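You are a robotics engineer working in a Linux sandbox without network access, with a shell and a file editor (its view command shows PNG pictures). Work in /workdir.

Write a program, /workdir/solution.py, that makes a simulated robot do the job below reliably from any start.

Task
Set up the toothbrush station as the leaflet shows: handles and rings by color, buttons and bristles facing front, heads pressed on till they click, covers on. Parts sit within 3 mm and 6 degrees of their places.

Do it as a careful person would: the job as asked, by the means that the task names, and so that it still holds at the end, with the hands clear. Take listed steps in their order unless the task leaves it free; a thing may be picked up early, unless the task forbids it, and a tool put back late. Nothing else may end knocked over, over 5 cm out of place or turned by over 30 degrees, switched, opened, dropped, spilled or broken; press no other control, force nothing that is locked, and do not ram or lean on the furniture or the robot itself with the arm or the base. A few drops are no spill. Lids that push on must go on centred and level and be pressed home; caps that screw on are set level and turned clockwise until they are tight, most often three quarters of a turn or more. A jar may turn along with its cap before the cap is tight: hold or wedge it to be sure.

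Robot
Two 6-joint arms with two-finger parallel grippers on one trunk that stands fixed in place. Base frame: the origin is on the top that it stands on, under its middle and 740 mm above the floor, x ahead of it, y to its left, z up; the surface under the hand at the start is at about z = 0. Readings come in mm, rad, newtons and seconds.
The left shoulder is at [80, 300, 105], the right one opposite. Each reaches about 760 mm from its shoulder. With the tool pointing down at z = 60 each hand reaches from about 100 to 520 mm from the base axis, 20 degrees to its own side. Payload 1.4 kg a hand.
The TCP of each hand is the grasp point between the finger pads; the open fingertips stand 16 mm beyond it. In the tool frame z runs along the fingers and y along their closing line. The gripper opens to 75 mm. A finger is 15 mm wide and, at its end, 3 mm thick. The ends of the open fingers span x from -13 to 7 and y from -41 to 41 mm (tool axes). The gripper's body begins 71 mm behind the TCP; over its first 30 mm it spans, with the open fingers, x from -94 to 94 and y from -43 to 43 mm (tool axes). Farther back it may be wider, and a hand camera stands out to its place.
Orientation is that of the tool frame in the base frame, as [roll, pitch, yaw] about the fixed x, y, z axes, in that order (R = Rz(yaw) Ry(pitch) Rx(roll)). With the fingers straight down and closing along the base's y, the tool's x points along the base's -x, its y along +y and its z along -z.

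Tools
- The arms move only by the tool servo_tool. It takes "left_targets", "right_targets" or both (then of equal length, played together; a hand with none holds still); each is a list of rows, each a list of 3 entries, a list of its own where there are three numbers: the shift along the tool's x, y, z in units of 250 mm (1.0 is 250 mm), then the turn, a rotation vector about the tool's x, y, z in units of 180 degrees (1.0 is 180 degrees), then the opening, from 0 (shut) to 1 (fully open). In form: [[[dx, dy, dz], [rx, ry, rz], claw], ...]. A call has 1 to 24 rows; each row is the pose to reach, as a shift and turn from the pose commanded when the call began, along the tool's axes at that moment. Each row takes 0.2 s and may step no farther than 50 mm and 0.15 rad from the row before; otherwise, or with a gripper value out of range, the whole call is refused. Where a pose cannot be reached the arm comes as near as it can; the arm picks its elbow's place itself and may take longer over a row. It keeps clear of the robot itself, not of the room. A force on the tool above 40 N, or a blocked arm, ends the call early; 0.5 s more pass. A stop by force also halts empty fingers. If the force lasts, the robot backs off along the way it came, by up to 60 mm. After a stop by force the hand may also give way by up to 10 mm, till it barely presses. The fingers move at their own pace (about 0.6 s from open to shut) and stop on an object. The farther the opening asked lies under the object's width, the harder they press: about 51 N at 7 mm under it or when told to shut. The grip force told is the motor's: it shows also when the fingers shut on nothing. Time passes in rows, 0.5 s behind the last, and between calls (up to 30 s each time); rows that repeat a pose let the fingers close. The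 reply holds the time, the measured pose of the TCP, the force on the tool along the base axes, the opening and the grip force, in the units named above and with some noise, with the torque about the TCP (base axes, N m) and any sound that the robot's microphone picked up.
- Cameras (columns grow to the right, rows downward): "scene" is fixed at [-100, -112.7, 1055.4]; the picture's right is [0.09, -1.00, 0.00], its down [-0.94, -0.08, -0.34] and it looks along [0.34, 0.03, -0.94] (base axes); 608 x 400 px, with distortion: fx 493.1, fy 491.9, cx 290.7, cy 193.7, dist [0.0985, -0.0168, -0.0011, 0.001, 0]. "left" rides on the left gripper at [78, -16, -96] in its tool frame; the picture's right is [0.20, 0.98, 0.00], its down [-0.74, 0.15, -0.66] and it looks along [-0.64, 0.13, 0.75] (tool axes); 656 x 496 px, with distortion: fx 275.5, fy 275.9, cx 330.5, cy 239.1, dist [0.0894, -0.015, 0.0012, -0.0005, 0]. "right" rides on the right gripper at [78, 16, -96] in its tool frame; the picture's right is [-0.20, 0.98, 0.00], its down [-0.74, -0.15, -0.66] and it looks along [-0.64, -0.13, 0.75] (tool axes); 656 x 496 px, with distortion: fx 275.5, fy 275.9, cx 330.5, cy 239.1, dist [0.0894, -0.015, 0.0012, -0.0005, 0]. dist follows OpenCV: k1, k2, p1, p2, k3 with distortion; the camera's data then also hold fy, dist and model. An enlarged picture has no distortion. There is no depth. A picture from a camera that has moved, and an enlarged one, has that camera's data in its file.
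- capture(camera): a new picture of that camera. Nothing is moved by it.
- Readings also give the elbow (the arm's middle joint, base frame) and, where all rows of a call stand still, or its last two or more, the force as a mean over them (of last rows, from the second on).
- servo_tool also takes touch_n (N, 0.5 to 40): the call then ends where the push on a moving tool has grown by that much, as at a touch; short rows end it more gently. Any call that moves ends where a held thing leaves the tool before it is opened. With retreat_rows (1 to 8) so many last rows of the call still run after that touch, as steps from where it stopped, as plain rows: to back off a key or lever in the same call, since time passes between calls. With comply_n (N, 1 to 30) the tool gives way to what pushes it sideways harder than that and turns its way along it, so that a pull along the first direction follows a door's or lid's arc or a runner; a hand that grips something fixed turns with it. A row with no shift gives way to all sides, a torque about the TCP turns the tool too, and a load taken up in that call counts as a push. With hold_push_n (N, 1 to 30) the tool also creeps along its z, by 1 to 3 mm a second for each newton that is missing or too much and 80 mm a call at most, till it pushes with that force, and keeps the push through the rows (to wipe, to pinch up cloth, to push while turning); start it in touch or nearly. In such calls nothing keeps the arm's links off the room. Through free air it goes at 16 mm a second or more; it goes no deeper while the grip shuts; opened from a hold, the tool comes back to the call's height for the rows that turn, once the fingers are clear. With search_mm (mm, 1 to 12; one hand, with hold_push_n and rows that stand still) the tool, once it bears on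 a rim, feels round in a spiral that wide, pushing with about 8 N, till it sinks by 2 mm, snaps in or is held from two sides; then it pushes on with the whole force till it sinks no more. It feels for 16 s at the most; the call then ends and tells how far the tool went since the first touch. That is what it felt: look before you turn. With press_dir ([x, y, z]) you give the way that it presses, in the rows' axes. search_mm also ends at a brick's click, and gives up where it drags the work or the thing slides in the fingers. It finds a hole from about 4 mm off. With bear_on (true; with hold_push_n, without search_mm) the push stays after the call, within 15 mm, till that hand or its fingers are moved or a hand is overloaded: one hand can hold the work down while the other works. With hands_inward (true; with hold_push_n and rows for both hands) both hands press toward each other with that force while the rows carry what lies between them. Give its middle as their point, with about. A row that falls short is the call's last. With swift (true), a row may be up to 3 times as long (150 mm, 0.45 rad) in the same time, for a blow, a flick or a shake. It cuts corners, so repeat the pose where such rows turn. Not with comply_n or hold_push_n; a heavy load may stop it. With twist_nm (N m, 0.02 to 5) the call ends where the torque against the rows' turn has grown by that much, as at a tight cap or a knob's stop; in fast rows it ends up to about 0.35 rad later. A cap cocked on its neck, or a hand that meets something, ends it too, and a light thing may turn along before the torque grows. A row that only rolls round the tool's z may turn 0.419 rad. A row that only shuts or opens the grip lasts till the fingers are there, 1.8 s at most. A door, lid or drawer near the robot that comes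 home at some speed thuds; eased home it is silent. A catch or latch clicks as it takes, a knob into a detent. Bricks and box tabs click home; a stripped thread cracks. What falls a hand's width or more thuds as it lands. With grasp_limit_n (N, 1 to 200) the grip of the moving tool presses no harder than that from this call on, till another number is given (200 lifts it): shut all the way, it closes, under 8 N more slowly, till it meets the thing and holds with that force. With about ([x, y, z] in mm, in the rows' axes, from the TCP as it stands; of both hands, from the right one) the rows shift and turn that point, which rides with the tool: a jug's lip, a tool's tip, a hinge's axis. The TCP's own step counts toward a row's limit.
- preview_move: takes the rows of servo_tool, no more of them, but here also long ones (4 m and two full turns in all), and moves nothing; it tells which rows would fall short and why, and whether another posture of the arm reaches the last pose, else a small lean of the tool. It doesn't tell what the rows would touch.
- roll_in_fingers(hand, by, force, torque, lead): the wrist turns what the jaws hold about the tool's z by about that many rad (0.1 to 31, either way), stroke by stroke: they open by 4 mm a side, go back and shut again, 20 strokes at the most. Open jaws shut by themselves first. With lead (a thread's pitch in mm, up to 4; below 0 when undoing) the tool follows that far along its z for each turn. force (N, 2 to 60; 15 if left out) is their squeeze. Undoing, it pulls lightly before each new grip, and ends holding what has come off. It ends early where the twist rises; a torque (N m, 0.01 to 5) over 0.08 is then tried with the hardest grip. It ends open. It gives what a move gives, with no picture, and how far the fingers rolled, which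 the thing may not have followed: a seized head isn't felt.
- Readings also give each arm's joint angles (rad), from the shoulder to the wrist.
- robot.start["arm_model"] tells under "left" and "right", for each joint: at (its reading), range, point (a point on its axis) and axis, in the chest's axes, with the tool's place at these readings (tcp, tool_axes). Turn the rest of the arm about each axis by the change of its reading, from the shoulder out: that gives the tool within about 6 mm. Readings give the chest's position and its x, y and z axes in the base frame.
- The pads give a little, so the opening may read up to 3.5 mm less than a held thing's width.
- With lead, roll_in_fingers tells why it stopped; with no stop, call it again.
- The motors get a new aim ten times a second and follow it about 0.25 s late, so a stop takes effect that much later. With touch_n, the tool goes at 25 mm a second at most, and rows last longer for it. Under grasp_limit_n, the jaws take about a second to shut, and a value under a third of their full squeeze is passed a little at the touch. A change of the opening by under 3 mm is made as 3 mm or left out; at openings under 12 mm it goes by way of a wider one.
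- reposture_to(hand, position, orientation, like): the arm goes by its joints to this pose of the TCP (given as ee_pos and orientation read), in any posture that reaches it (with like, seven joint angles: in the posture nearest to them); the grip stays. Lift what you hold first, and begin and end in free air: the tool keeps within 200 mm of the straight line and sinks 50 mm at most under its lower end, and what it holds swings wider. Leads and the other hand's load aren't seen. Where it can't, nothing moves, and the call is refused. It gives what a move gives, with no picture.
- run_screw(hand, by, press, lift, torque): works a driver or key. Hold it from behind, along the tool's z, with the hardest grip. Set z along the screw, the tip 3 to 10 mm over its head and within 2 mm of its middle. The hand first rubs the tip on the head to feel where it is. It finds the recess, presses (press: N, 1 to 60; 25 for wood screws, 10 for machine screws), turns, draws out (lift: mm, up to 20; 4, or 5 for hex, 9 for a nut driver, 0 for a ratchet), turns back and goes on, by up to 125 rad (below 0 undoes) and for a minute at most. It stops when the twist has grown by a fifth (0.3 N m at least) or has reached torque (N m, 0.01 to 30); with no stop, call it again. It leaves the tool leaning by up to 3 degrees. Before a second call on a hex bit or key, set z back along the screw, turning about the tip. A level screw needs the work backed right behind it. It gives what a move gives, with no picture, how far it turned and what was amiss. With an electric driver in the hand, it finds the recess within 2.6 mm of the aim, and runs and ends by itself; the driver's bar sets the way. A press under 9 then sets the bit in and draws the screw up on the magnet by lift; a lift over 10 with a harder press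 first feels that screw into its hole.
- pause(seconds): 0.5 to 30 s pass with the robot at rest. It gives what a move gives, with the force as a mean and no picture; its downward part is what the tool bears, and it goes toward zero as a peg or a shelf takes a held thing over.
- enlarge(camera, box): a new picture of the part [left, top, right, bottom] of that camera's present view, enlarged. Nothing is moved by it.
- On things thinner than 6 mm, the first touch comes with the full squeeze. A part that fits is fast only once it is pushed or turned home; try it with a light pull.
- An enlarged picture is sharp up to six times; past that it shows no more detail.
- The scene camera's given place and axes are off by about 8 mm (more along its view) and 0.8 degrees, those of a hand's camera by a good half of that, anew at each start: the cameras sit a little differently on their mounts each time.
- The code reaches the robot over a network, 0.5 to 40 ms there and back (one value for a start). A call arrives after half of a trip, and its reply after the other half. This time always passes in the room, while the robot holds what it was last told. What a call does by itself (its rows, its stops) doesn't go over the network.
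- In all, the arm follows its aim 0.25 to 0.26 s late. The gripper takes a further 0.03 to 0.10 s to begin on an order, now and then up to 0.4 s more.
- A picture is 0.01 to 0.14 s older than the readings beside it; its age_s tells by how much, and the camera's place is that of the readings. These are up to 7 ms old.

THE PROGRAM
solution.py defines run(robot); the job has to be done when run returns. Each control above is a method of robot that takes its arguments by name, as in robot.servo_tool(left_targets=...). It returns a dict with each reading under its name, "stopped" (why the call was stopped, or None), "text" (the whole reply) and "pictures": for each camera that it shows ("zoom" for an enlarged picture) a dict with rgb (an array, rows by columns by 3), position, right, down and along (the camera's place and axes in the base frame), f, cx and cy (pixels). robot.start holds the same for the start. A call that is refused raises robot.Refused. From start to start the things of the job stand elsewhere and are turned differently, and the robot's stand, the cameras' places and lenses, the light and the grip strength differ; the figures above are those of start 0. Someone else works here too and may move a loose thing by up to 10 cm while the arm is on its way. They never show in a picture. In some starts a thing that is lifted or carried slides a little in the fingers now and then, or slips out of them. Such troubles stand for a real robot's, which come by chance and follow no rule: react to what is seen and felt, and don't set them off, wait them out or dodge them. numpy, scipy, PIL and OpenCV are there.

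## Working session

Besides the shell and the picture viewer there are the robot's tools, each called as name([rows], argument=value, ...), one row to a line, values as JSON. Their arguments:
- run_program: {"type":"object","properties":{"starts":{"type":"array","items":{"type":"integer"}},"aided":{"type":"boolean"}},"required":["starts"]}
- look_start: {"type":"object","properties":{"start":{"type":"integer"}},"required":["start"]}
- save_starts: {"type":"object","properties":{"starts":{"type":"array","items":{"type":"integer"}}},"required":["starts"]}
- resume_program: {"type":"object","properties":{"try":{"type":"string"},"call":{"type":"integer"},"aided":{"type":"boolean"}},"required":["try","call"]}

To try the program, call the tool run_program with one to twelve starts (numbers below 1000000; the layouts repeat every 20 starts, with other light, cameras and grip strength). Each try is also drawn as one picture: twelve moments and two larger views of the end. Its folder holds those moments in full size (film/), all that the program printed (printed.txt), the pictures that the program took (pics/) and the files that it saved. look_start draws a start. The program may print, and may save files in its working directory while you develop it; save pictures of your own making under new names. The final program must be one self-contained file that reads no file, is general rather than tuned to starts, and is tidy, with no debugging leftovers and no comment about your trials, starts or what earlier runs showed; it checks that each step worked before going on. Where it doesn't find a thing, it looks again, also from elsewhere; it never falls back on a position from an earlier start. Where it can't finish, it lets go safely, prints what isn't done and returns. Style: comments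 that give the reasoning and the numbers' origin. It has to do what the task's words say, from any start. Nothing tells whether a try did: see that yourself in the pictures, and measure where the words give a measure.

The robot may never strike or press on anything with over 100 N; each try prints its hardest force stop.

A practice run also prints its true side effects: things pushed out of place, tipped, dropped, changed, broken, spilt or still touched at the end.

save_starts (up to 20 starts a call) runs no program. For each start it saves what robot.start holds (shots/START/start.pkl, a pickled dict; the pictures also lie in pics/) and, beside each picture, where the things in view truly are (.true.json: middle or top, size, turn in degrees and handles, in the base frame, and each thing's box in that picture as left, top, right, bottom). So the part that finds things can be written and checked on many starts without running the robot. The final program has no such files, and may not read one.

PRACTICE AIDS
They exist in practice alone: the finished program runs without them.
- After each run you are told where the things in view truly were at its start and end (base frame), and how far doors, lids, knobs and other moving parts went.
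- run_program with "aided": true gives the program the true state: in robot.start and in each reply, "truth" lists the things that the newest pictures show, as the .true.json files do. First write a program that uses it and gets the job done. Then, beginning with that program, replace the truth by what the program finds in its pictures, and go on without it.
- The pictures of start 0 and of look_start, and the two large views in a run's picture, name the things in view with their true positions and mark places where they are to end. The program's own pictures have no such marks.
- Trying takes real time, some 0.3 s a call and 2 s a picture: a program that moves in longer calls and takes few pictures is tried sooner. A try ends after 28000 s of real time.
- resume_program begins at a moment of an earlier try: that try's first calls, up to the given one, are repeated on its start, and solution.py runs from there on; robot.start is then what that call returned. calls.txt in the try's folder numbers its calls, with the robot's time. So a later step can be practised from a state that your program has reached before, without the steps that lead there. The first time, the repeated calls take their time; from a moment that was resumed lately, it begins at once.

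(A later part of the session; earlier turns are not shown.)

```bash
cd /workdir; cat src/i_moves.py
```

```text
# ----------------------------------------------------------------------------------------------
# Taking a part
# ----------------------------------------------------------------------------------------------
SPARE = 10.0  # mm by which the fingers open wider than the part, at the least


def best_turn(space, part, where, grip, rise, facing, spare=SPARE):
    """The best way to have a grip on a part at a pose, or at one that looks the same, and rise mm over it."""
    options = []
    for alike in part.alike(where):
        T = alike @ grip.pose
        azimuth = attitude_of(T)[0]
        off = abs(wrap(azimuth - facing))
        if off < 125:
            failures = sum(gap(T, failed)[0] < 25 and abs(wrap(azimuth - attitude_of(failed)[0])) < 25
                           for failed in space.arm.shunned)
            cost = off / 120 + failures + space.blindness(shifted(T, 14 * UP), carry(T, FINGERTIP))
            options.append((cost, [T, shifted(T, rise * UP)], alike))
    return space.best(options, grip.width + spare, space.leeway)


def fitting_grips(bench, part):
    """The grips with which the left hand can seat a part, each with its best choice of the seat's turn."""
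    space, facing = bench.space(bench.left, bench.touching(part), alone=True), yaw_of(bench.station.pose) + 90
    choices = [(grip, best_turn(space, part, part.place, grip, part.entries[0] + 20, facing, part.spare))
               for grip in part.grips() if grip.cost < 1.2]
    return [(grip, choice) for grip, choice in choices if choice]


def plan(bench, part, where, grips):
    """The best of the fitting grips for a part that stands at a pose: (mark, grip, pose, place), or None."""
    space, facing = bench.space(bench.left, [part], alone=True), bench.radial(bench.left, where[:3, 3])
    best = None
    for grip, there in sorted(grips, key=lambda entry: entry[0].cost - entry[1].mark):
        if best is None or 2 + there.mark - grip.cost > best[0]:
            here = best_turn(space, part, where, grip, part.lift(grip), facing)
            if here and (best is None or here.mark + there.mark - grip.cost > best[0]):
                best = here.mark + there.mark - grip.cost, grip, here.note, there.note
    return best


def grasp(bench, arm, part, grip):
    """Comes down on a part, looking twice on the way in case it has been moved, and shuts the fingers."""
    def over(height):
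        return shifted(upright(part.pose[:3, 3], yaw_of(part.pose)) @ grip.pose, height * UP)

    arm.shunned.append(over(0))
    bench.travel(arm, over(part.lift(grip)), grip.width + SPARE)
    check_neighbours(bench, arm, part)
    if examine(bench, arm, part, 7) < bench.standard - 0.1:
        raise Lost("the %s isn't where it was" % part.name)
    # The fingers open as wide as the neighbours let them.
    space, top = bench.space(arm, bench.touching(part) if engaged(part) else [part]), arm.tool
    opening = next((grip.width + spare for spare, least in ((18, 6), (14, 4), (SPARE, 1))
                    if space.best([(0, [over(0), over(20)])], grip.width + spare, least)), None)
    if opening is None:
        raise Trouble("the %s can't be reached from this side" % part.name)
    arm.move(over(part.lift(grip) - 5), step=12, opening=opening)
    arm.settle(over(part.lift(grip) - 5), within=1.5, tries=2)
    # Slowly, for the soft wrist joints trail the others, which bends a fast stroke sideways.
    if arm.move(over(14), step=4) or examine(bench, arm, part, 3) < bench.standard:
        arm.move(top, step=18)
        raise Lost("the %s isn't where it was" % part.name)
    arm.move(over(0), step=5)
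    arm.settle(over(0), within=0.9, tries=2)
    arm.grip(0, grasp_limit_n=part.squeeze)
    log('  gripped',round(arm.opening,1),over(0)[:3,3]-arm.tool[:3,3],attitude_of(arm.tool),opening)
    # The pads give by up to 3.5 mm.
    if not -4 < arm.opening - grip.width < 2:
        arm.grip(opening)
        arm.move(top, step=18)
        raise Lost("the fingers missed the %s" % part.name)
    arm.shunned.pop()
    # The fingers centre it between them.
    arm.load, arm.hold = part, inverse(arm.tool) @ part.pose
    arm.hold[1, 3] = inverse(grip.pose)[1, 3]


def let_go(arm, spare):
    """Opens the fingers by so many mm and draws them away."""
    arm.relax()
    arm.grip(arm.opening + 1 + spare)
    # Out of the insert's pockets the way is straight up.
    first, back = shifted(arm.tool, 12 * UP), unit(UP - arm.tool[:3, 2])
    arm.move(first, shifted(first, 45 * back), step=9)


def take(bench, arm, part, grip):
    """Grasps a part and lifts it 42 mm. If it slides in the fingers, the hand goes on by as much."""
    grasp(bench, arm, part, grip)
    ground = part.pose[2, 3]
    for _ in range(3):
        arm.move(shifted(arm.tool, (ground + 42 - part.pose[2, 3]) * UP), step=9)
        examine(bench, arm, part, 3)
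        if part.pose[2, 3] > ground + 35:
            return
        # Still in its collar or on its peg, it is held by too little of its top.
        if part.pose[2, 3] < ground + 12:
            arm.move(shifted(arm.tool, (ground - part.pose[2, 3]) * UP), step=6)
            let_go(arm, 14)
            raise Lost("the %s slid through the fingers" % part.name)


def set_down(bench, arm, where):
    """Stands the held part at a pose."""
    part = arm.load
    bench.travel(arm, shifted(where @ inverse(arm.hold), 45 * UP))
    look_round(bench, arm, where[:3, 3])
    examine(bench, arm, part, 3)
    goal = where @ inverse(arm.hold)
    arm.move(shifted(goal, 5 * UP), step=12)
    arm.settle(shifted(goal, 4 * UP), arm.hold[:3, 3], 1.5, 1)
    # The arm's heights are 2 mm uncertain; that much too deep presses with 1 N.
    arm.nudge(shifted(goal, -2.5 * UP), arm.hold[:3, 3], learn=False)
    let_go(arm, 14)
    part.pose = upright([*part.pose[:2, 3], where[2, 3]], yaw_of(part.pose))


def free_places(bench, arm, part, behind):
    """Poses at which a part could stand for a while, the handiest for this arm and the left one first.

    They lie in front of the row of brushes or beside it; behind lets them be on its far side too."""
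    others = bench.space(bench.left, [part], alone=True)
    points = skin(part.pieces, 9)
    row = carry(bench.station.pose, ROW_MIDDLE)[1]
    spots = [np.array([x, y, 0.0]) for x in range(215, 520, 22) for y in row + 22 * np.arange(-6 * behind, 19)]
    # 280 mm from its shoulder an arm has the most ways to grip.
    spots.sort(key=lambda spot: sum((np.linalg.norm(spot - each.chain.base) - 280) ** 2 for each in (arm, bench.left))
               + (spot[0] - 320) ** 2)
    for spot in spots:
        if max(np.linalg.norm(spot - each.chain.base) for each in (arm, bench.left)) > 560:
            continue
        for yaw in range(0, part.period, 30):
            where = upright(spot + bench.on_tray(spot) * TRAY_FLOOR * UP, yaw)
            # The sundries' tray begins some 260 mm behind the row of brushes.
            if carry(where, points)[:, 1].min() > row - 200 and others.gap_to(carry(where, points)) > 12:
                yield where


def pickings(bench, arm, part, where):
    """The ways in which an arm can take a part that stands at a pose, the best first: (mark, grip, pose)."""
    space, facing = bench.space(arm, [part], alone=True), bench.radial(arm, where[:3, 3])
    picks = [(grip, best_turn(space, part, where, grip, part.lift(grip), facing)) for grip in part.grips()]
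    return sorted(((here.mark - grip.cost, grip, here.note) for grip, here in picks if here), key=lambda way: -way[0])


def restage(bench, arm, part, onward, behind):
    """Has an arm stand a part on a free place from which there is a way onward. False if it can't.

    onward gives for a pose a tuple that begins with a mark, or nothing."""
    picks, ways = pickings(bench, arm, part, part.pose), []
    if not picks:
        return False
    if arm is bench.right:
        bench.park(bench.left)
    space = bench.space(arm, [part], alone=arm is bench.left)
    for where in free_places(bench, arm, part, behind):
        facing = bench.radial(arm, where[:3, 3])
        puts = ((pick, best_turn(space, part, where, pick[1], 45, facing)) for pick in picks)
        pick, there = next((put for put in puts if put[1]), (None, None))
        further = there and onward(where)
        if further:
            ways.append((pick[0] + there.mark + further[0], *pick[1:], there.note))
            if len(ways) == 12:
                break
    if ways:
        _, grip, part.pose, where = max(ways, key=lambda way: way[0])
        log('  restage',arm.side,part.name,round(_,1),attitude_of(grip.pose),where[:3,3],yaw_of(where))
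        bench.make_way(arm)
        take(bench, arm, part, grip)
        set_down(bench, arm, where)
    return bool(ways)


def fetch(bench, part):
    """Gets a part into the left hand, with a grip that can seat it."""
    grips = fitting_grips(bench, part)
    if not grips:
        raise Trouble("the place of the %s is out of reach" % part.name)

    def to_seat(where):
        return plan(bench, part, where, grips)

    def to_left(where):
        return next(iter(pickings(bench, bench.left, part, where)), None)

    def to_right(where):
        return next(iter(pickings(bench, bench.right, part, where)), None)

    # Heads are all alike, and so are covers: the one that is easiest to take will do.
    twins = [other for other in bench.parts if type(other) is type(part) and other.paint == part.paint
             and not other.seated and not other.lost]
    twin = max(twins, key=lambda other: (plan(bench, other, other.pose, grips) or [-9 - (other is not part)])[0])
    part.pose, twin.pose = twin.pose, part.pose
    hops = ((bench.left, to_seat, False), (bench.right, to_seat, False), (bench.right, to_left, False),
            (bench.right, to_right, True))
    for hop in range(4):
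        chosen = to_seat(part.pose)
        if chosen:
            break
        if hop == 3 or not any(restage(bench, arm, part, *way) for arm, *way in hops):
            raise Lost("the %s can't be gripped where it stands" % part.name)
    _, grip, part.pose, place = chosen
    log('  plan',round(chosen[0],2),attitude_of(grip.pose),attitude_of(place@grip.pose))
    part.seat = inverse(part.carrier.pose) @ place
    bench.make_way(bench.left)
    take(bench, bench.left, part, grip)


# ----------------------------------------------------------------------------------------------
# Seating a part. The left hand holds it, and the right one lends its camera.
# ----------------------------------------------------------------------------------------------
def underlay(bench, part):
    """What shows where a part's place is."""
    return [part.carrier] if part in bench.sundries else bench.stack(part) or [bench.station]


def post(bench, part, working):
    """Takes the right camera to where it sees a part's way onto its place aslant to the left hand's
    pose working. False if there is no such spot."""
    arm = bench.right
    points = carry(part.place, np.outer([part.entries[-1] - 12, part.entries[0] + 15], UP))
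    middle = points.mean(0)
    way = np.vstack([cube(point, np.array([16, 16, 8])) for point in np.linspace(*points, 4)])
    hand = fingers_at(working, 45) + [Thing(PALM + [CAMERAS["left"]], working)]
    blockers = [other for other in bench.parts if other.seated and other not in bench.stack(part)]
    facing = attitude_of(working)[0]

    def serves(T):
        lens = copy.copy(arm.lens)
        lens.pose, lens.hand = T @ arm.mount, fingers_at(T, 75) + [Thing(PALM, T)]
        sight = middle - lens.eye
        aslant = abs(wrap(np.degrees(np.arctan2(sight[1], sight[0])) - facing, 180))
        return (aslant > 28 and np.linalg.norm(sight) < 380 and lens.shows(lens.project(points), 40).all()
                and all(gap(T, failed)[0] > 50 for failed in arm.shunned)
                and not lens.hidden(way, []).any()
                and not lens.hidden(cube(middle, np.array([6, 6, 12])), blockers).any())

    def options(*choices):
        for aslant, rise, distance, turn, tilt in itertools.product(*choices, (20, 32, 44, 56)):
            azimuth = facing + 180 + aslant
            eye = middle + distance * (np.sin(np.radians(rise)) * UP - np.cos(np.radians(rise)) * heading(azimuth))
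            T = hand_pose(eye, azimuth + turn, tilt) @ pose(-arm.mount[:3, 3])
            if abs(wrap(azimuth + turn - bench.radial(arm, T[:3, 3]))) < 120 and serves(T):
                yield np.abs([abs(aslant) - 45, distance - 260, rise - 22, turn]) @ [0.025, 0.005, 0.02, 0.004], [T]

    arm.correction = np.eye(4)
    space = bench.space(arm, extra=hand + [Thing(PALM, shifted(working, 45 * UP))])
    if serves(arm.tool) and space.clearance(arm.q, 75) > 15:
        return True
    usual = (45, -45, 35, -35, 55, -55), (4, 13, 22, 32), (220, 260, 300, 340), (0, -25, 25)
    cramped = (35, -35, 50, -50, 65, -65, 80, -80), (0, 9, 18, 30, 45), (190, 230, 280, 340), (0, -25, 25, -45, 45)
    for _ in range(3):
        tiers = (space.best(options(*choices), 75, least) for choices, least in ((usual, 15), (cramped, 12), (usual, 9)))
        choice = next(filter(None, tiers), None)
        log('  post',choice and (round(choice.mark,2),choice.poses[0][:3,3],attitude_of(choice.poses[0])))
        if not choice:
            break
        with contextlib.suppress(Trouble):
            bench.travel(arm, choice.poses[0], 75)
            return True
        arm.shunned.append(choice.poses[0])
    bench.park(arm)
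    return False


def watch(bench, part, working):
    """Posts the right camera, if it can be, and lays its picture on what lies under a part's place.
    False if that isn't where it was."""
    arm, under = bench.right, underlay(bench, part)
    if not post(bench, part, working):
        return True
    middle = carry(part.place, part.entries[-1] * UP)
    look_round(bench, arm, middle)
    picture = arm.look(np.vstack([cube(middle - 20 * UP, 45), carry(part.place, part.view(0))]))
    fit([(picture, thing) for thing in under], [Freedom([picture] + picture.hand, 4, 0.4, middle)], narrowing(5),
        bench.things)
    arm.posted = max(picture.support(thing, bench.things)[0] for thing in under) > 0.45
    log('  watch',picture.eye-(arm.tool@arm.mount)[:3,3],round(max(picture.support(thing, bench.things)[0] for thing in under),2),picture.n)
    if arm.posted:
        arm.correct(picture)
    else:
        arm.shunned.append(arm.tool)
    return arm.posted


def measure(bench, part, points, doubt, loose):
    """Finds a part and what lies under it in enlarged pictures of the points, and corrects the arms by that.

    Each arm may be doubt mm off, and the part loose mm. Returns the part's best support, and the least
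    that it or its underlay has in any picture."""
    left, right = bench.arms
    arms = [left, right] if right.posted else [left]
    pictures = [arm.look(points) for arm in arms]
    stack, under, middle = bench.stack(part), underlay(bench, part), points.mean(0)
    groups = [[picture] + picture.hand + [part] * (arm.load is part) for arm, picture in zip(arms, pictures)]
    if right.posted:
        pictures[1].hand += pictures[0].hand
    movers = sum(groups, stack + [part])
    begun, trials = poses_of(movers), []

    def pooled(picture, things):
        shares, counts = np.array([picture.support(thing, bench.things) for thing in things]).T
        return shares @ counts / counts.sum() if counts.sum() >= 20 else np.nan

    # A fit that has settled on wrong edges is begun again with a wider search, and at last without the right camera.
    for doubt, loose, used in ((doubt, loose, 2), (9, loose, 2), (4, 9, 2), (doubt, loose, 1), (9, loose, 1)):
        put_back(begun)
        freedoms = [in_fingers(left, part, loose) if left.load is part
                    else Freedom(part, loose, (loose, loose, 2 * loose))]
        freedoms += [Freedom(group, doubt, 0.4, middle) for group in groups]
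        if stack:
            # A handle has 2 degrees of play in its socket.
            freedoms.append(Freedom(stack, 0.3, (1, 1, 2), stack[0].pose[:3, 3]))
        fit([(picture, thing) for picture in pictures[:used] for thing in [part] + under], freedoms,
            narrowing(max(doubt, loose)), bench.things)
        shares = np.array([[pooled(picture, things) for picture in pictures[:used]] for things in ([part], under)])
        seen, worst = np.nan_to_num(shares).max(1), np.nan_to_num(shares, nan=1).min()
        trials.append((min(worst, seen.min()) * (1 if used == 2 else 0.7), seen[0], used, poses_of(movers)))
        off = inverse(part.place) @ part.pose  # LOG
        log('  measure',off[:3,3],np.degrees(rotvec(off[:3,:3])),'moved',*[f.moved[:3].round(1) for f in freedoms],np.round(shares,2).tolist(),pictures[0].n)
        if trials[-1][0] > 0.55:
            break
    worst, seen, used, poses = max(trials, key=first)
    put_back(poses if seen > 0.4 else begun)
    if left.load is part:
        left.hold = left.mount @ inverse(pictures[0].pose) @ part.pose
    for arm, picture in zip(arms, pictures):
        arm.correct(picture)
    if used < len(arms) and worst > 0.45:
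        right.posted = False
        right.shunned.append(right.tool)
    return seen, worst


def offset(part):
    """How far a part's foot is beside its place and over it."""
    foot = carry(inverse(part.place), part.pose[:3, 3])
    return np.linalg.norm(foot[:2]), foot[2]


def astray(part, aim):
    """The farthest that a corner of a part's foot is beside where it belongs, shifted by aim."""
    error, foot = inverse(shifted(part.place, aim)) @ part.pose, part.pieces[0].corners
    foot = np.zeros((1, 3)) if part.round else foot[foot[:, 2] == 0]
    return np.linalg.norm((carry(error, foot) - foot)[:, :2], axis=1).max()


def engaged(part):
    """Whether a part is on or in its place, if not yet home."""
    beside, over = offset(part)
    return beside < 8 and -8 < over < part.entries[0] + 1.5


def hand_for(arm, height):
    """The hand's pose that has its part so high over its place."""
    return arm.load.place @ pose(height * UP) @ inverse(arm.hold)


def draw_off(arm):
    """Lifts the held part straight up, clear of its place."""
    arm.move(shifted(arm.tool, max(arm.load.entries[0] + 18 - offset(arm.load)[1], 0) * UP), step=8)


def bring(bench, part):
    """Carries the held part over its place."""
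    arm = bench.left
    for _ in range(3):
        if watch(bench, part, hand_for(arm, 0)):
            bench.travel(arm, hand_for(arm, part.entries[0] + 18))
            look_round(bench, arm, part.place[:3, 3])
            examine(bench, arm, part, 3)
            place = carry(part.place, part.view(part.entries[0] - 10))
            if measure(bench, part, np.vstack([place, extent(part.pieces, part.pose, 4)]), 3, 2)[1] > 0.45:
                return
            arm.move(shifted(arm.tool, 25 * UP))
        bench.locate_station(bench.right)
        fetch_station_back(bench)
    raise Trouble("the place of the %s can't be made out" % part.name)


def thread(bench, part, entry):
    """Centres the held part 3 mm over an entry and lowers it past that. False if it keeps catching."""
    arm, points = bench.left, carry(part.place, part.view(entry))
    inward = unit((arm.chain.base - part.place[:3, 3]) * [1, 1, 0])
    slack = part.slack if entry == part.entries[-1] else 1.5
    # Friction holds a part that has caught on a rim, so it is lifted and aimed anew. The later aims cover
    # what the measurement may be off.
    for near, aside in ((0, 0), (0, 0), (0.6, 0), (-0.6, 0), (0, 0.7), (0, -0.7), (1.5, 0), (-1.3, 0)):
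        aim = (part.near + near) * inward + aside * np.cross(UP, inward)
        for _ in range(5):
            arm.settle(shifted(hand_for(arm, entry + 3), aim), arm.hold[:3, 3], 0.8 * slack)
            if measure(bench, part, points, 1.5, 0.7)[1] < 0.4:
                return False
            if astray(part, aim) < slack and offset(part)[1] < entry + 6:
                break
        # 6 mm of lead press with 3 N.
        arm.nudge(shifted(hand_for(arm, entry - 6), aim), arm.hold[:3, 3], learn=False)
        log('  thread',entry,near,aside,np.round(offset(part),1),arm.force)
        if offset(part)[1] < entry - 3:
            return True
        measure(bench, part, points, 1.5, 1)
    return False


def push_home(bench, part):
    """Lowers the threaded part and presses it, harder each time that it stops short of a snap."""
    arm, forces = bench.left, list(part.pushes)
    arm.snapped = False
    if not part.snaps:
        arm.move(hand_for(arm, 1), step=5, force=np.zeros(3))
    while forces and not arm.snapped:
        height = offset(part)[1]
        arm.press(hand_for(arm, max(height - 3, -1)), forces[0], arm.hold[:3, 3])
        log('  press',forces[0],carry(inverse(part.place),part.pose[:3,3]),arm.force,round(arm.opening,1),arm.snapped)
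        if not 2 < offset(part)[1] < height - 2:
            forces.pop(0)
    arm.relax()


def askew(bench, part):
    return 0.0 if part.round else wrap(yaw_of(part.pose) - yaw_of(bench.station.pose), part.period)


def is_home(part):
    """The task's 3 mm, less what the measurement may be off."""
    beside, over = offset(part)
    return beside < 2.3 and over < 1.8 and lean_of(inverse(part.place) @ part.pose) < part.level


def square_up(bench, part):
    """Turns the seated part, still held, till it faces the way the station does."""
    arm = bench.left
    for _ in range(3):
        log('  askew',round(askew(bench, part),1))
        if abs(askew(bench, part)) < 1.5:
            return
        turn = pose(part.pose[:3, 3]) @ upright((0, 0, 0), -askew(bench, part)) @ pose(-part.pose[:3, 3])
        arm.move(turn @ arm.tool, step=4, force=-2 * UP, point=arm.hold[:3, 3])
        measure(bench, part, whole(part), 1.5, 1)


def whole(part):
    return np.vstack([extent(part.pieces, part.pose, 8), carry(part.place, part.view(0))])


def seat(bench, part):
    """Fits the held part on its place and lets it go."""
    arm = bench.left
    for attempt in range(3):
        if not engaged(part):
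            bring(bench, part)
        if all(thread(bench, part, entry) for entry in part.entries
               if offset(part)[1] > entry - 3 or (attempt and entry == part.entries[-1] and not part.snaps)):
            push_home(bench, part)
            measure(bench, part, whole(part), 1.5, 2)
            if arm.snapped or is_home(part):
                square_up(bench, part)
                let_go(arm, part.spare)
                return
        else:
            draw_off(arm)
    draw_off(arm)
    raise Trouble("the %s doesn't go onto its place" % part.name)


def regrip(bench, part):
    """Takes hold again of a part that is on its place but not right."""
    grips = fitting_grips(bench, part)
    if not grips:
        raise Trouble("the place of the %s is out of reach" % part.name)
    grip, there = max(grips, key=lambda entry: entry[1].mark - entry[0].cost)
    part.seat = inverse(part.carrier.pose) @ there.note
    part.pose = min(part.alike(part.pose), key=lambda where: gap(where, part.place)[1])
    watch(bench, part, part.pose @ grip.pose)
    grasp(bench, bench.left, part, grip)


def shows_on_place(bench, part):
    """Measures a part that has been let go on its place: from where the left hand is, and if need be
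    from the sides. False if it isn't there."""
    def trial(where, doubt):
        part.pose = where
        return measure(bench, part, whole(part), doubt, doubt)[0], poses_of(bench.things)

    arm, middle = bench.left, carry(part.place, part.height / 2 * UP)
    share, poses = trial(part.pose, 2)
    # From the front a turn either way widens the outline alike, so a fit that begins unturned stays so.
    for twist in () if part.round else (-9, 9):
        if share < 0.85:
            rival = trial(part.place @ upright((0, 0, 0), twist), 2)
            share, poses = rival if rival[0] > share + 0.1 else (share, poses)
    for turn in (0, -30, 30):
        if share <= 0.5:
            if turn and bench.view(arm, middle, 60, yaw_of(bench.station.pose) + 90 + turn, 40):
                look_round(bench, arm, middle)
            share, poses = trial(part.place, 4)
    put_back(poses)
    return share > 0.5


def check(bench, part):
    """Looks whether a part that has been let go sits right."""
    if not shows_on_place(bench, part):
        raise Lost("the %s has left its place" % part.name)
    if not is_home(part) or abs(askew(bench, part)) > 4:
        raise Trouble("the %s doesn't sit right" % part.name)
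    part.seated = True
```

```bash
cd /workdir; cat src/g_find.py src/g_bench.py
```

```text
# ----------------------------------------------------------------------------------------------
# Finding parts
# ----------------------------------------------------------------------------------------------
def extent(pieces, where, margin=0.0):
    corners = np.vstack([piece.corners for piece in pieces])
    low, high = corners.min(0) - margin, corners.max(0) + margin
    return carry(where, cube((low + high) / 2, (high - low) / 2))


def narrowing(doubt):
    """The reaches of a fit's rounds for a thing that may be doubt mm off."""
    return [reach for reach in (12, 9, 6, 4) if reach <= 1.3 * doubt] + [2.5, 1.5, 0.8, 0.6]


def blob_middle(part, where):
    return carry(where, np.mean(part.blob.heights) * UP + part.blob.ahead * FRONT)


def find_front(picture, part, where, others, freedom):
    """A fit can lay a part's outline well and yet miss the marks on its front. The part is then tried in
    all turns, each time with a new freedom(thing). Returns the best pose."""
    def rating(seen):
        marks = picture.support(seen, others, [part.mark])[0]
        return marks + picture.support(seen, others)[0], marks, seen.pose

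    best = rating(Thing(part.pieces, where))
    # 12 degrees are under 3 mm at the marks, which the first reach spans.
    for turn in sorted(range(-180, 180, 12), key=abs):
        if best[1] > 0.82:
            break
        seen = Thing(part.pieces, where @ upright((0, 0, 0), turn))
        if (seen.pose[:3, :3] @ FRONT) @ unit((picture.eye - where[:3, 3]) * [1, 1, 0]) > 0.25:
            spin = Freedom(seen, 0.01, (0.01, 0.01, 8), axes=where[:3, :3])
            fit([(picture, seen)], [freedom(seen), spin], (2.5, 1.5, 1.5, 0.8, 0.6), others)
            rival = rating(seen)
            best = rival if rival[0] > best[0] + 0.1 and rival[1] > 0.55 else best
    return best[2]


def identify(picture, part, poses, known):
    """Fits a part from each of the poses in turn. Returns the best support and pose."""
    def freedom(thing):
        return Freedom(thing, (8, 8, 3), (1.5, 1.5, 15), blob_middle(part, thing.pose))

    def rating(where):
        share, count = picture.support(Thing(part.pieces, where), known, sheen=False)
        return share / part.plain * (count > 35 and lean_of(where) < 8)

    share, where = 0.0, poses[0]
    for i, guess in enumerate(poses):
        seen = Thing(part.pieces, guess)
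        fit([(picture, seen)], [freedom(seen)], narrowing(part.blob.diameter / 2.6), known)
        share, where = max((share, where), (rating(seen.pose), seen.pose), key=first)
        if share > 0.9 or (i > 1 and share < 0.25):
            break
    if part.mark and share > 0.4:
        where = find_front(picture, part, where, known, freedom)
        share = rating(where)
    return share, upright(where[:3, 3], yaw_of(where))


def look_round(bench, arm, middle, but=()):
    """Takes a wide picture and lays it on the known things round a point.

    That corrects the arm in this posture, and brings the tray and the loose parts in view up to date."""
    picture, known = arm.look(), [thing for thing in bench.things if thing not in but]
    near = [thing for thing in known if thing is not arm.load and apart(thing.pose[:3, 3], middle) < 220
            and picture.support(thing, known)[1] > 25]
    loose = [part for part in bench.parts if part in known and not part.seated and part is not arm.load]
    on_tray = [part for part in loose if part.pose[2, 3] < 10 and bench.on_tray(part.pose[:3, 3])]
    rigid = [picture] + picture.hand + [arm.load] * (arm.load is not None)
    begun, trials = poses_of(rigid + known), []
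    # An arm can be farther off than the first reach: if most things are missed, the fit is begun from round about.
    for shift in [np.zeros(3)] + [13 * heading(azimuth) for azimuth in range(0, 360, 60) if len(near) > 2]:
        put_back(begun)
        camera = Freedom(rigid, 7, 0.7, middle)
        camera.move(np.r_[shift, 0, 0, 0])
        own = {part: Freedom(part, (2, 2, 1), (0.5, 0.5, 2)) for part in loose if part in near}
        # Only the station tells whether it is the tray or the camera that isn't where it was thought to be.
        tray = [Freedom([bench.tray] + on_tray, (3, 3, 0.5), (0.01, 0.01, 0.7), middle)] if (
            arm is bench.left and on_tray and bench.station in near) else []
        fit([(picture, thing) for thing in near], [camera, *tray, *own.values()], (11, 8, 5, 3, 2, 1), known)
        sure = [thing for thing in near if picture.support(thing, known)[0] > 0.6]
        log('  round',len(sure),'of',len(near),camera.moved[:3],np.degrees(camera.moved[3:]),[f.moved[:3] for f in tray],round(max([np.linalg.norm(f.moved[:3]) for p,f in own.items() if p in sure],default=0),1),picture.n)
        unfounded = [own[part] for part in own if part not in sure]
        unfounded += tray * (bench.station not in sure or len(set(sure) & set(on_tray)) < 2) + [camera] * (not sure)
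        for freedom in unfounded:
            freedom.move(-freedom.moved)
        trials.append((2 * len(sure) >= len(near), poses_of(rigid + known)))
        if trials[-1][0]:
            break
    put_back(max(trials, key=first)[1])
    arm.correct(picture)
    return picture


def scan(bench, arm, wanted, around, reach, picture=None):
    """Looks for parts from where the arm stands: patches of their paint in a wide picture, each then
    checked in an enlarged one. Returns the parts that weren't found."""
    picture, missing, tried = picture or look_round(bench, arm, around, wanted), list(wanted), set()
    for part in wanted:
        known = [thing for thing in bench.things if thing not in missing]
        others = [thing for thing in known if isinstance(thing, Part)]

        def vacant(point):
            return all(apart(other.pose[:3, 3], point) > 15 for other in others)

        def unexplained(poses):
            middle = blob_middle(part, poses[0])
            return ((type(part), part.paint, *middle) not in tried and vacant(middle)
                    and not picture.hidden(middle[None], others)[0])

        for poses in itertools.islice(filter(unexplained, part.guesses(picture, around, reach)), 4):
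            tried.add((type(part), part.paint, *blob_middle(part, poses[0])))
            close = arm.look(extent(part.pieces, poses[0], 14))
            share, where = identify(close, part, poses, known)
            log('  scan',part.name,poses[0][:2,3],round(share,2),where is not None and (where[:3,3],round(yaw_of(where))),close.n)
            if share > bench.standard and vacant(where[:3, 3]):
                part.pose, part.lost = where, False
                missing.remove(part)
                break
    return missing


def search(bench, part):
    """Finds a part anew: from over the place where it was last seen, then from round about."""
    last = part.pose[:3, 3] * [1, 1, 0] if part.pose is not None else bench.home_of(part)
    arm = bench.nearer(last)
    bench.make_way(arm)
    ahead = unit(last - arm.chain.base)
    for forth, aside, turn in ((25, 0, 0), (25, -70, -25), (25, 70, 25), (110, 0, 0), (-60, 0, 35), (25, 0, -60),
                               (25, 0, 60)):
        point = last + forth * ahead + aside * np.cross(UP, ahead) + 20 * UP
        if bench.view(arm, point, 110 + part.height / 2, bench.radial(arm, point) + turn, 18):
            if not scan(bench, arm, [part], last, 170):
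                return check_neighbours(bench, arm, part)
    raise Lost("the %s can't be found" % part.name)


def examine(bench, arm, part, doubt):
    """Refines the pose of a part that is within doubt mm of where it is thought to be, or that has slid
    down in the fingers. Returns its support."""
    def freedom(thing):
        return in_fingers(arm, thing, doubt) if held else Freedom(thing, (doubt, doubt, 2), (0.8, 0.8, 1.5 * doubt))

    def rating(where):
        return picture.support(Thing(part.pieces, where), others)[0] / part.plain

    held, others = arm.load is part, [thing for thing in bench.things if thing is not part]
    drops = [-drop * UP for drop in np.arange(0, min(46, part.height - part.tips[1]) if held else 1, 5)]
    picture = arm.look(np.vstack([extent(part.pieces, shifted(part.pose, drop), doubt + 2) for drop in drops]))
    share, where = 0.0, part.pose
    # A fit can settle on the wrong edges, so a poor one is begun again from elsewhere.
    starts = [(drop, doubt) for drop in drops] + [(rise * UP, 0) for rise in (0, 2, -2)]
    for shift, reach in starts + [(0.8 * doubt * heading(azimuth), doubt) for azimuth in range(0, 360, 60)]:
        seen = Thing(part.pieces, shifted(part.pose, shift))
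        fit([(picture, seen)], [freedom(seen)], narrowing(reach), others)
        share, where = max((share, where), (rating(seen.pose), seen.pose), key=first)
        if share > 0.85:
            break
    # Between shut fingers the marks lie in the dark.
    if part.mark and share > 0.4 and not held:
        where = find_front(picture, part, where, others, freedom)
        share = rating(where)
    log('  examine',part.name,where[:3,3],round(yaw_of(where),1),round(lean_of(where),1),'moved',where[:3,3]-part.pose[:3,3],np.degrees(rotvec(where[:3,:3]@part.pose[:3,:3].T)),round(share,2),shift.any(),picture.n)
    if share > 0.45:
        part.pose = where
        if held:
            arm.hold = inverse(arm.tool) @ part.pose
    return share


def in_fingers(arm, thing, doubt):
    """How a held thing can move: hardly along the closing line, and it turns most easily round that."""
    return Freedom(thing, (doubt, 0.3 + doubt / 5, doubt), (doubt / 2, doubt, doubt / 2),
                   arm.tool[:3, 3], arm.tool[:3, :3])


def check_neighbours(bench, arm, part):
    """Finds again the loose parts near a part that are no longer where they were."""
    picture, gone = look_round(bench, arm, part.pose[:3, 3]), []
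    for other in bench.parts:
        if other is part or other.seated or other.pose is None or gap(other.pose, part.pose)[0] > 200:
            continue
        middle, half = blob_middle(other, other.pose), other.blob.diameter / 2
        points = np.vstack([cube(middle, half + 3), middle])
        rest = [thing for thing in bench.parts if thing is not other and thing.pose is not None]
        if picture.shows(picture.project(points), 10).all() and not picture.hidden(points, rest).any():
            # Allowing for the arm's errors, some of its paint has to show within 10 mm.
            probes = middle + np.array(list(itertools.product((-10, -5, 0, 5, 10), repeat=3)))
            if np.nanmean(picture.painted(picture.project(probes), other.paint)) < 0.03:
                gone.append(other)
    if gone:
        log('  gone',[other.name for other in gone],picture.n)
        for other in scan(bench, arm, gone, part.pose[:3, 3], 200, picture=picture):
            other.lost = True


# ----------------------------------------------------------------------------------------------
# The bench: both arms, what is known of the things, and the moves that all steps share
# ----------------------------------------------------------------------------------------------
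PARKS = {"left": hand_pose([280, 320, 230], 0, 20), "right": hand_pose([270, -370, 190], -20, 15)}
SUNDRIES_GROUND = np.array([285.0, -470.0, 0.0])  # the right half of the table, within the right arm's reach


class Bench:
    lenient = False  # set after failures: a part may be hard to make out in this light, or hemmed in

    def __init__(self, robot):
        self.left, self.right = self.arms = [Arm(robot, side) for side in ("left", "right")]
        self.sightings, self.last_drag = [], 0  # the number of sightings before the station was last dragged
        self.station, self.tray = Thing(STATION, None), Thing(TRAY, None)
        self.handles = [Handle(colour, self.station) for colour in COLOURS]
        self.rings = [Ring(handle) for handle in self.handles]
        self.heads = [Head(handle) for handle in self.handles]
        self.covers = [Cover(head) for head in self.heads]
        insert = Insert(self.station)
        self.sundries = [insert, Tumbler(insert), Paste(insert), Floss(insert)]
        self.steps = [self.handles, self.rings, self.heads, self.covers] + [[part] for part in self.sundries]
        self.parts = sum(self.steps, [])  # in the leaflet's order
        # Zones stand in for things until they have been found, and for the leaflet's easel.
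        self.zones = {
            "trunk": Thing([Piece(lathe((0, 100), (45, 100), count=12)), Piece(lathe((0, 50), (900, 50), count=12))],
                           np.eye(4)),
            "leaflet": zone((400, 600), (-750, -140), 300, 0.58),
            "leaflet's end": zone((445, 600), (-140, -100), 300, 0.58),
            "brushes": zone((330, 430), (-20, 420), 146),
            "sundries": zone((190, 370), (-660, -290), 92),
            "station": zone((120, 440), (-350, 400), 72),
        }

    @property
    def things(self):
        """What has been found."""
        return [thing for thing in [self.station, self.tray] + self.parts if thing.pose is not None]

    @property
    def standard(self):
        """The support with which a part counts as recognised."""
        return 0.52 if self.lenient else 0.62

    def stack(self, part):
        """The seated parts of the brush to which a part belongs, or of the insert."""
        def root(member):
            return member if member.carrier is self.station else root(member.carrier)
        return [other for other in self.parts if other.seated and other is not part and root(other) is root(part)]

    def touching(self, part):
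        """A part and the things that the fingers come too near for a clearance check when they seat it."""
        return [part] + ([part.carrier] if part in self.sundries else self.stack(part))

    def other(self, arm):
        return self.right if arm is self.left else self.left

    def nearer(self, point):
        """The arm that serves a place: the row of brushes parts their grounds."""
        return self.right if point[1] < carry(self.station.pose, ROW_MIDDLE)[1] - 20 else self.left

    def on_tray(self, point):
        x, y, _ = carry(inverse(self.tray.pose), point)
        return abs(x) < 123 and -211 < y < 35

    def home_of(self, part):
        """The middle of the ground on which to begin looking for a part that hasn't been seen yet."""
        return SUNDRIES_GROUND if part in self.sundries else carry(self.tray.pose, [0, -100, 0])

    def make_way(self, arm):
        """Parks the other arm if it is on this arm's ground."""
        other = self.other(arm)
        if self.nearer(other.tool[:3, 3] - 30 * heading(-90 if arm is self.right else 90)) is arm:
            self.park(other)

    def space(self, arm, ignoring=(), extra=(), alone=False):
        """The arm's surroundings, the other arm among them unless that is yet to make way."""
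        other = self.other(arm)
        things = self.things + list(self.zones.values()) + list(extra)
        things.append(Thing([Piece(lathe((0, 100), (140, 100), count=12))], pose(other.chain.base)))
        if not alone:
            tool, joints, _ = other.links(other.q)
            things += fingers_at(tool, other.opening) + [Thing(PALM + [CAMERAS[other.side]], tool)]
            things.append(Thing([beam(joints[i], joints[i + 1], 42) for i in range(1, 5)], np.eye(4)))
        load = None if arm.load is None or arm.load in ignoring else Thing(arm.load.pieces, arm.hold)
        things = [thing for thing in things if thing not in [arm.load, *ignoring]]
        return Space(arm, things, load, 1.2 if self.lenient else 4.0)

    def travel(self, arm, goal, opening=None, yielding=False):
        """Takes the hand to a pose on a clear way. The other arm yields if it is in that way."""
        def way(least):
            space = self.space(arm)
            return space.route(q, arm.opening) if space.clearance(q, arm.opening) > least else None

        arm.correction = np.eye(4)
        q, mark = self.space(arm).comfortable(goal)
        if mark < -1:
            raise Trouble("the %s arm can't reach %s" % (arm.side, goal[:3, 3].round()))
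        # The fingers travel at the narrower of their two openings.
        if opening is not None and opening < arm.opening - 3:
            arm.grip(opening)
        # A goal is planned to be clear, but for the millimetres by which the things have been measured anew.
        least = max(-6, min(5, self.space(arm, alone=True).clearance(q, arm.opening) - 1))
        route = way(least)
        if route is None and not yielding:
            self.park(self.other(arm), yielding=True)
            route = way(least)
        if route is None:
            raise Trouble("the %s arm finds no clear way" % arm.side)
        stopped = arm.run_through(route)
        if stopped:
            raise Trouble("the %s arm was stopped on its way: %s" % (arm.side, stopped))
        if opening is not None and opening > arm.opening + 3:
            arm.grip(opening)

    def park(self, arm, yielding=False):
        if gap(arm.tool, PARKS[arm.side])[0] > 20:
            self.travel(arm, PARKS[arm.side], yielding=yielding)

    def radial(self, arm, point):
        offset = point - arm.chain.base
        return np.degrees(np.arctan2(offset[1], offset[0]))

    def view(self, arm, point, distance, azimuth=None, tilt=20):
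        """Points the open hand at a point from about that distance and attitude; False if it can't."""
        azimuth = self.radial(arm, point) if azimuth is None else azimuth
        space, options = self.space(arm), []
        for turn, lean, more in itertools.product((0, -15, 15, -35, 35, -65, 65), (0, 8, -8, 16, -16, 25, -25),
                                                  (0, -25, 30, 70, -50)):
            T = hand_pose(point, azimuth + turn, tilt + lean) @ pose([10, 0, -distance - more])
            options.append((abs(turn) / 50 + abs(lean) / 25 + abs(more) / 60 + 2 * space.shouldered(T, point), [T]))
        choice = space.best(options, 75, least=12)
        if choice:
            self.travel(arm, choice.poses[0], 75)
        return choice is not None

    # ------------------------------------------------------------------------------------------
    @property
    def tied(self):
        """Whether both arms have seen the station at one place. Only that tells how their shoulders are turned."""
        return bool(set.intersection(*({seen.place for seen in self.sightings if seen.arm is arm} for arm in self.arms)))

    def sight_station(self, arm, picture):
        """Looks for the station in a picture and adds it to the calibration. True if it was there."""
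        where = find_station(picture, [Thing(part.pieces, inverse(self.station.pose) @ part.pose)
                                       for part in self.handles + self.sundries if part.seated])
        if where is None:
            return False
        # Before it is calibrated an arm may misplace the station by 25 mm, later by a third of that.
        tolerance = 10 if sum(seen.arm is arm for seen in self.sightings) >= 4 else 25
        ends, since_drag = [SOCKETS["blue"], SOCKETS["orange"]], self.sightings[self.last_drag:]
        new = Sighting(arm, inverse(picture.pose) @ where, len(self.sightings))
        # Found where this arm saw it last, it has stood still in between, whatever the other arm made of it.
        for seen in [seen for seen in since_drag if seen.arm is arm][-1:] + since_drag[-1:] * self.tied:
            if max(map(apart, carry(where, ends), carry(seen.pose, ends))) < tolerance:
                for later in since_drag[since_drag.index(seen):] + [new]:
                    later.place = seen.place
                break
        self.sightings.append(new)
        where = fit_offsets(self.arms, self.sightings)
        for part in self.parts:
            if part.seated:
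                part.pose = where @ inverse(self.station.pose) @ part.pose
        self.station.pose = where
        log('  sight',arm.side,[seen.place for seen in self.sightings],where[:3,3],np.degrees(arm.offsets))
        return True

    def calibrate(self, arm, attitudes):
        """Views the station with these (distance, azimuth from the shoulder's, tilt) in turn."""
        seen = 0
        for distance, turn, tilt in attitudes:
            middle = carry(self.station.pose, ROW_MIDDLE)
            if self.view(arm, middle, distance, self.radial(arm, middle) + turn, tilt):
                seen += self.sight_station(arm, arm.look())
        return seen

    def wake(self, arm, places):
        """Raises the hand, finds its camera's mount and colour cast, and looks for the station."""
        start = arm.tool
        inward = unit((arm.chain.base - start[:3, 3]) * [1, 1, 0])
        # The left fingers start beside the handles, so up comes first; the right ones, near the leaflet.
        arm.move(hand_pose(start[:3, 3] + 75 * UP + (30 if arm is self.right else 0) * inward, 0, 18), step=20)
        pictures = [Picture(arm.robot.start["pictures"][arm.side], None)]
        for place in places:
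            if self.view(arm, np.array([*place, BAR_TOP]), 170, tilt=15):
                pictures.append(arm.look())
                fit_mount(arm, pictures)
                pictures[-1].pose = arm.tool @ arm.mount
                where = find_station(pictures[-1])
                if where is not None:
                    cast = cast_of(pictures[-1], where)
                    arm.white = arm.white if cast is None else cast
                    return self.sight_station(arm, pictures[-1])
        return False

    def locate_station(self, arm):
        """Finds the station anew, starting where it was last seen."""
        middle = carry(self.station.pose, ROW_MIDDLE)
        for shift, turn in (((0, 0), 0), ((0, 0), 30), ((0, -80), -25), ((70, 30), 0), ((-70, 30), 0)):
            point = middle + [*shift, 0]
            if self.view(arm, point, 150, self.radial(arm, point) + turn) and self.sight_station(arm, arm.look()):
                return
        raise Trouble("the station can't be found")
```

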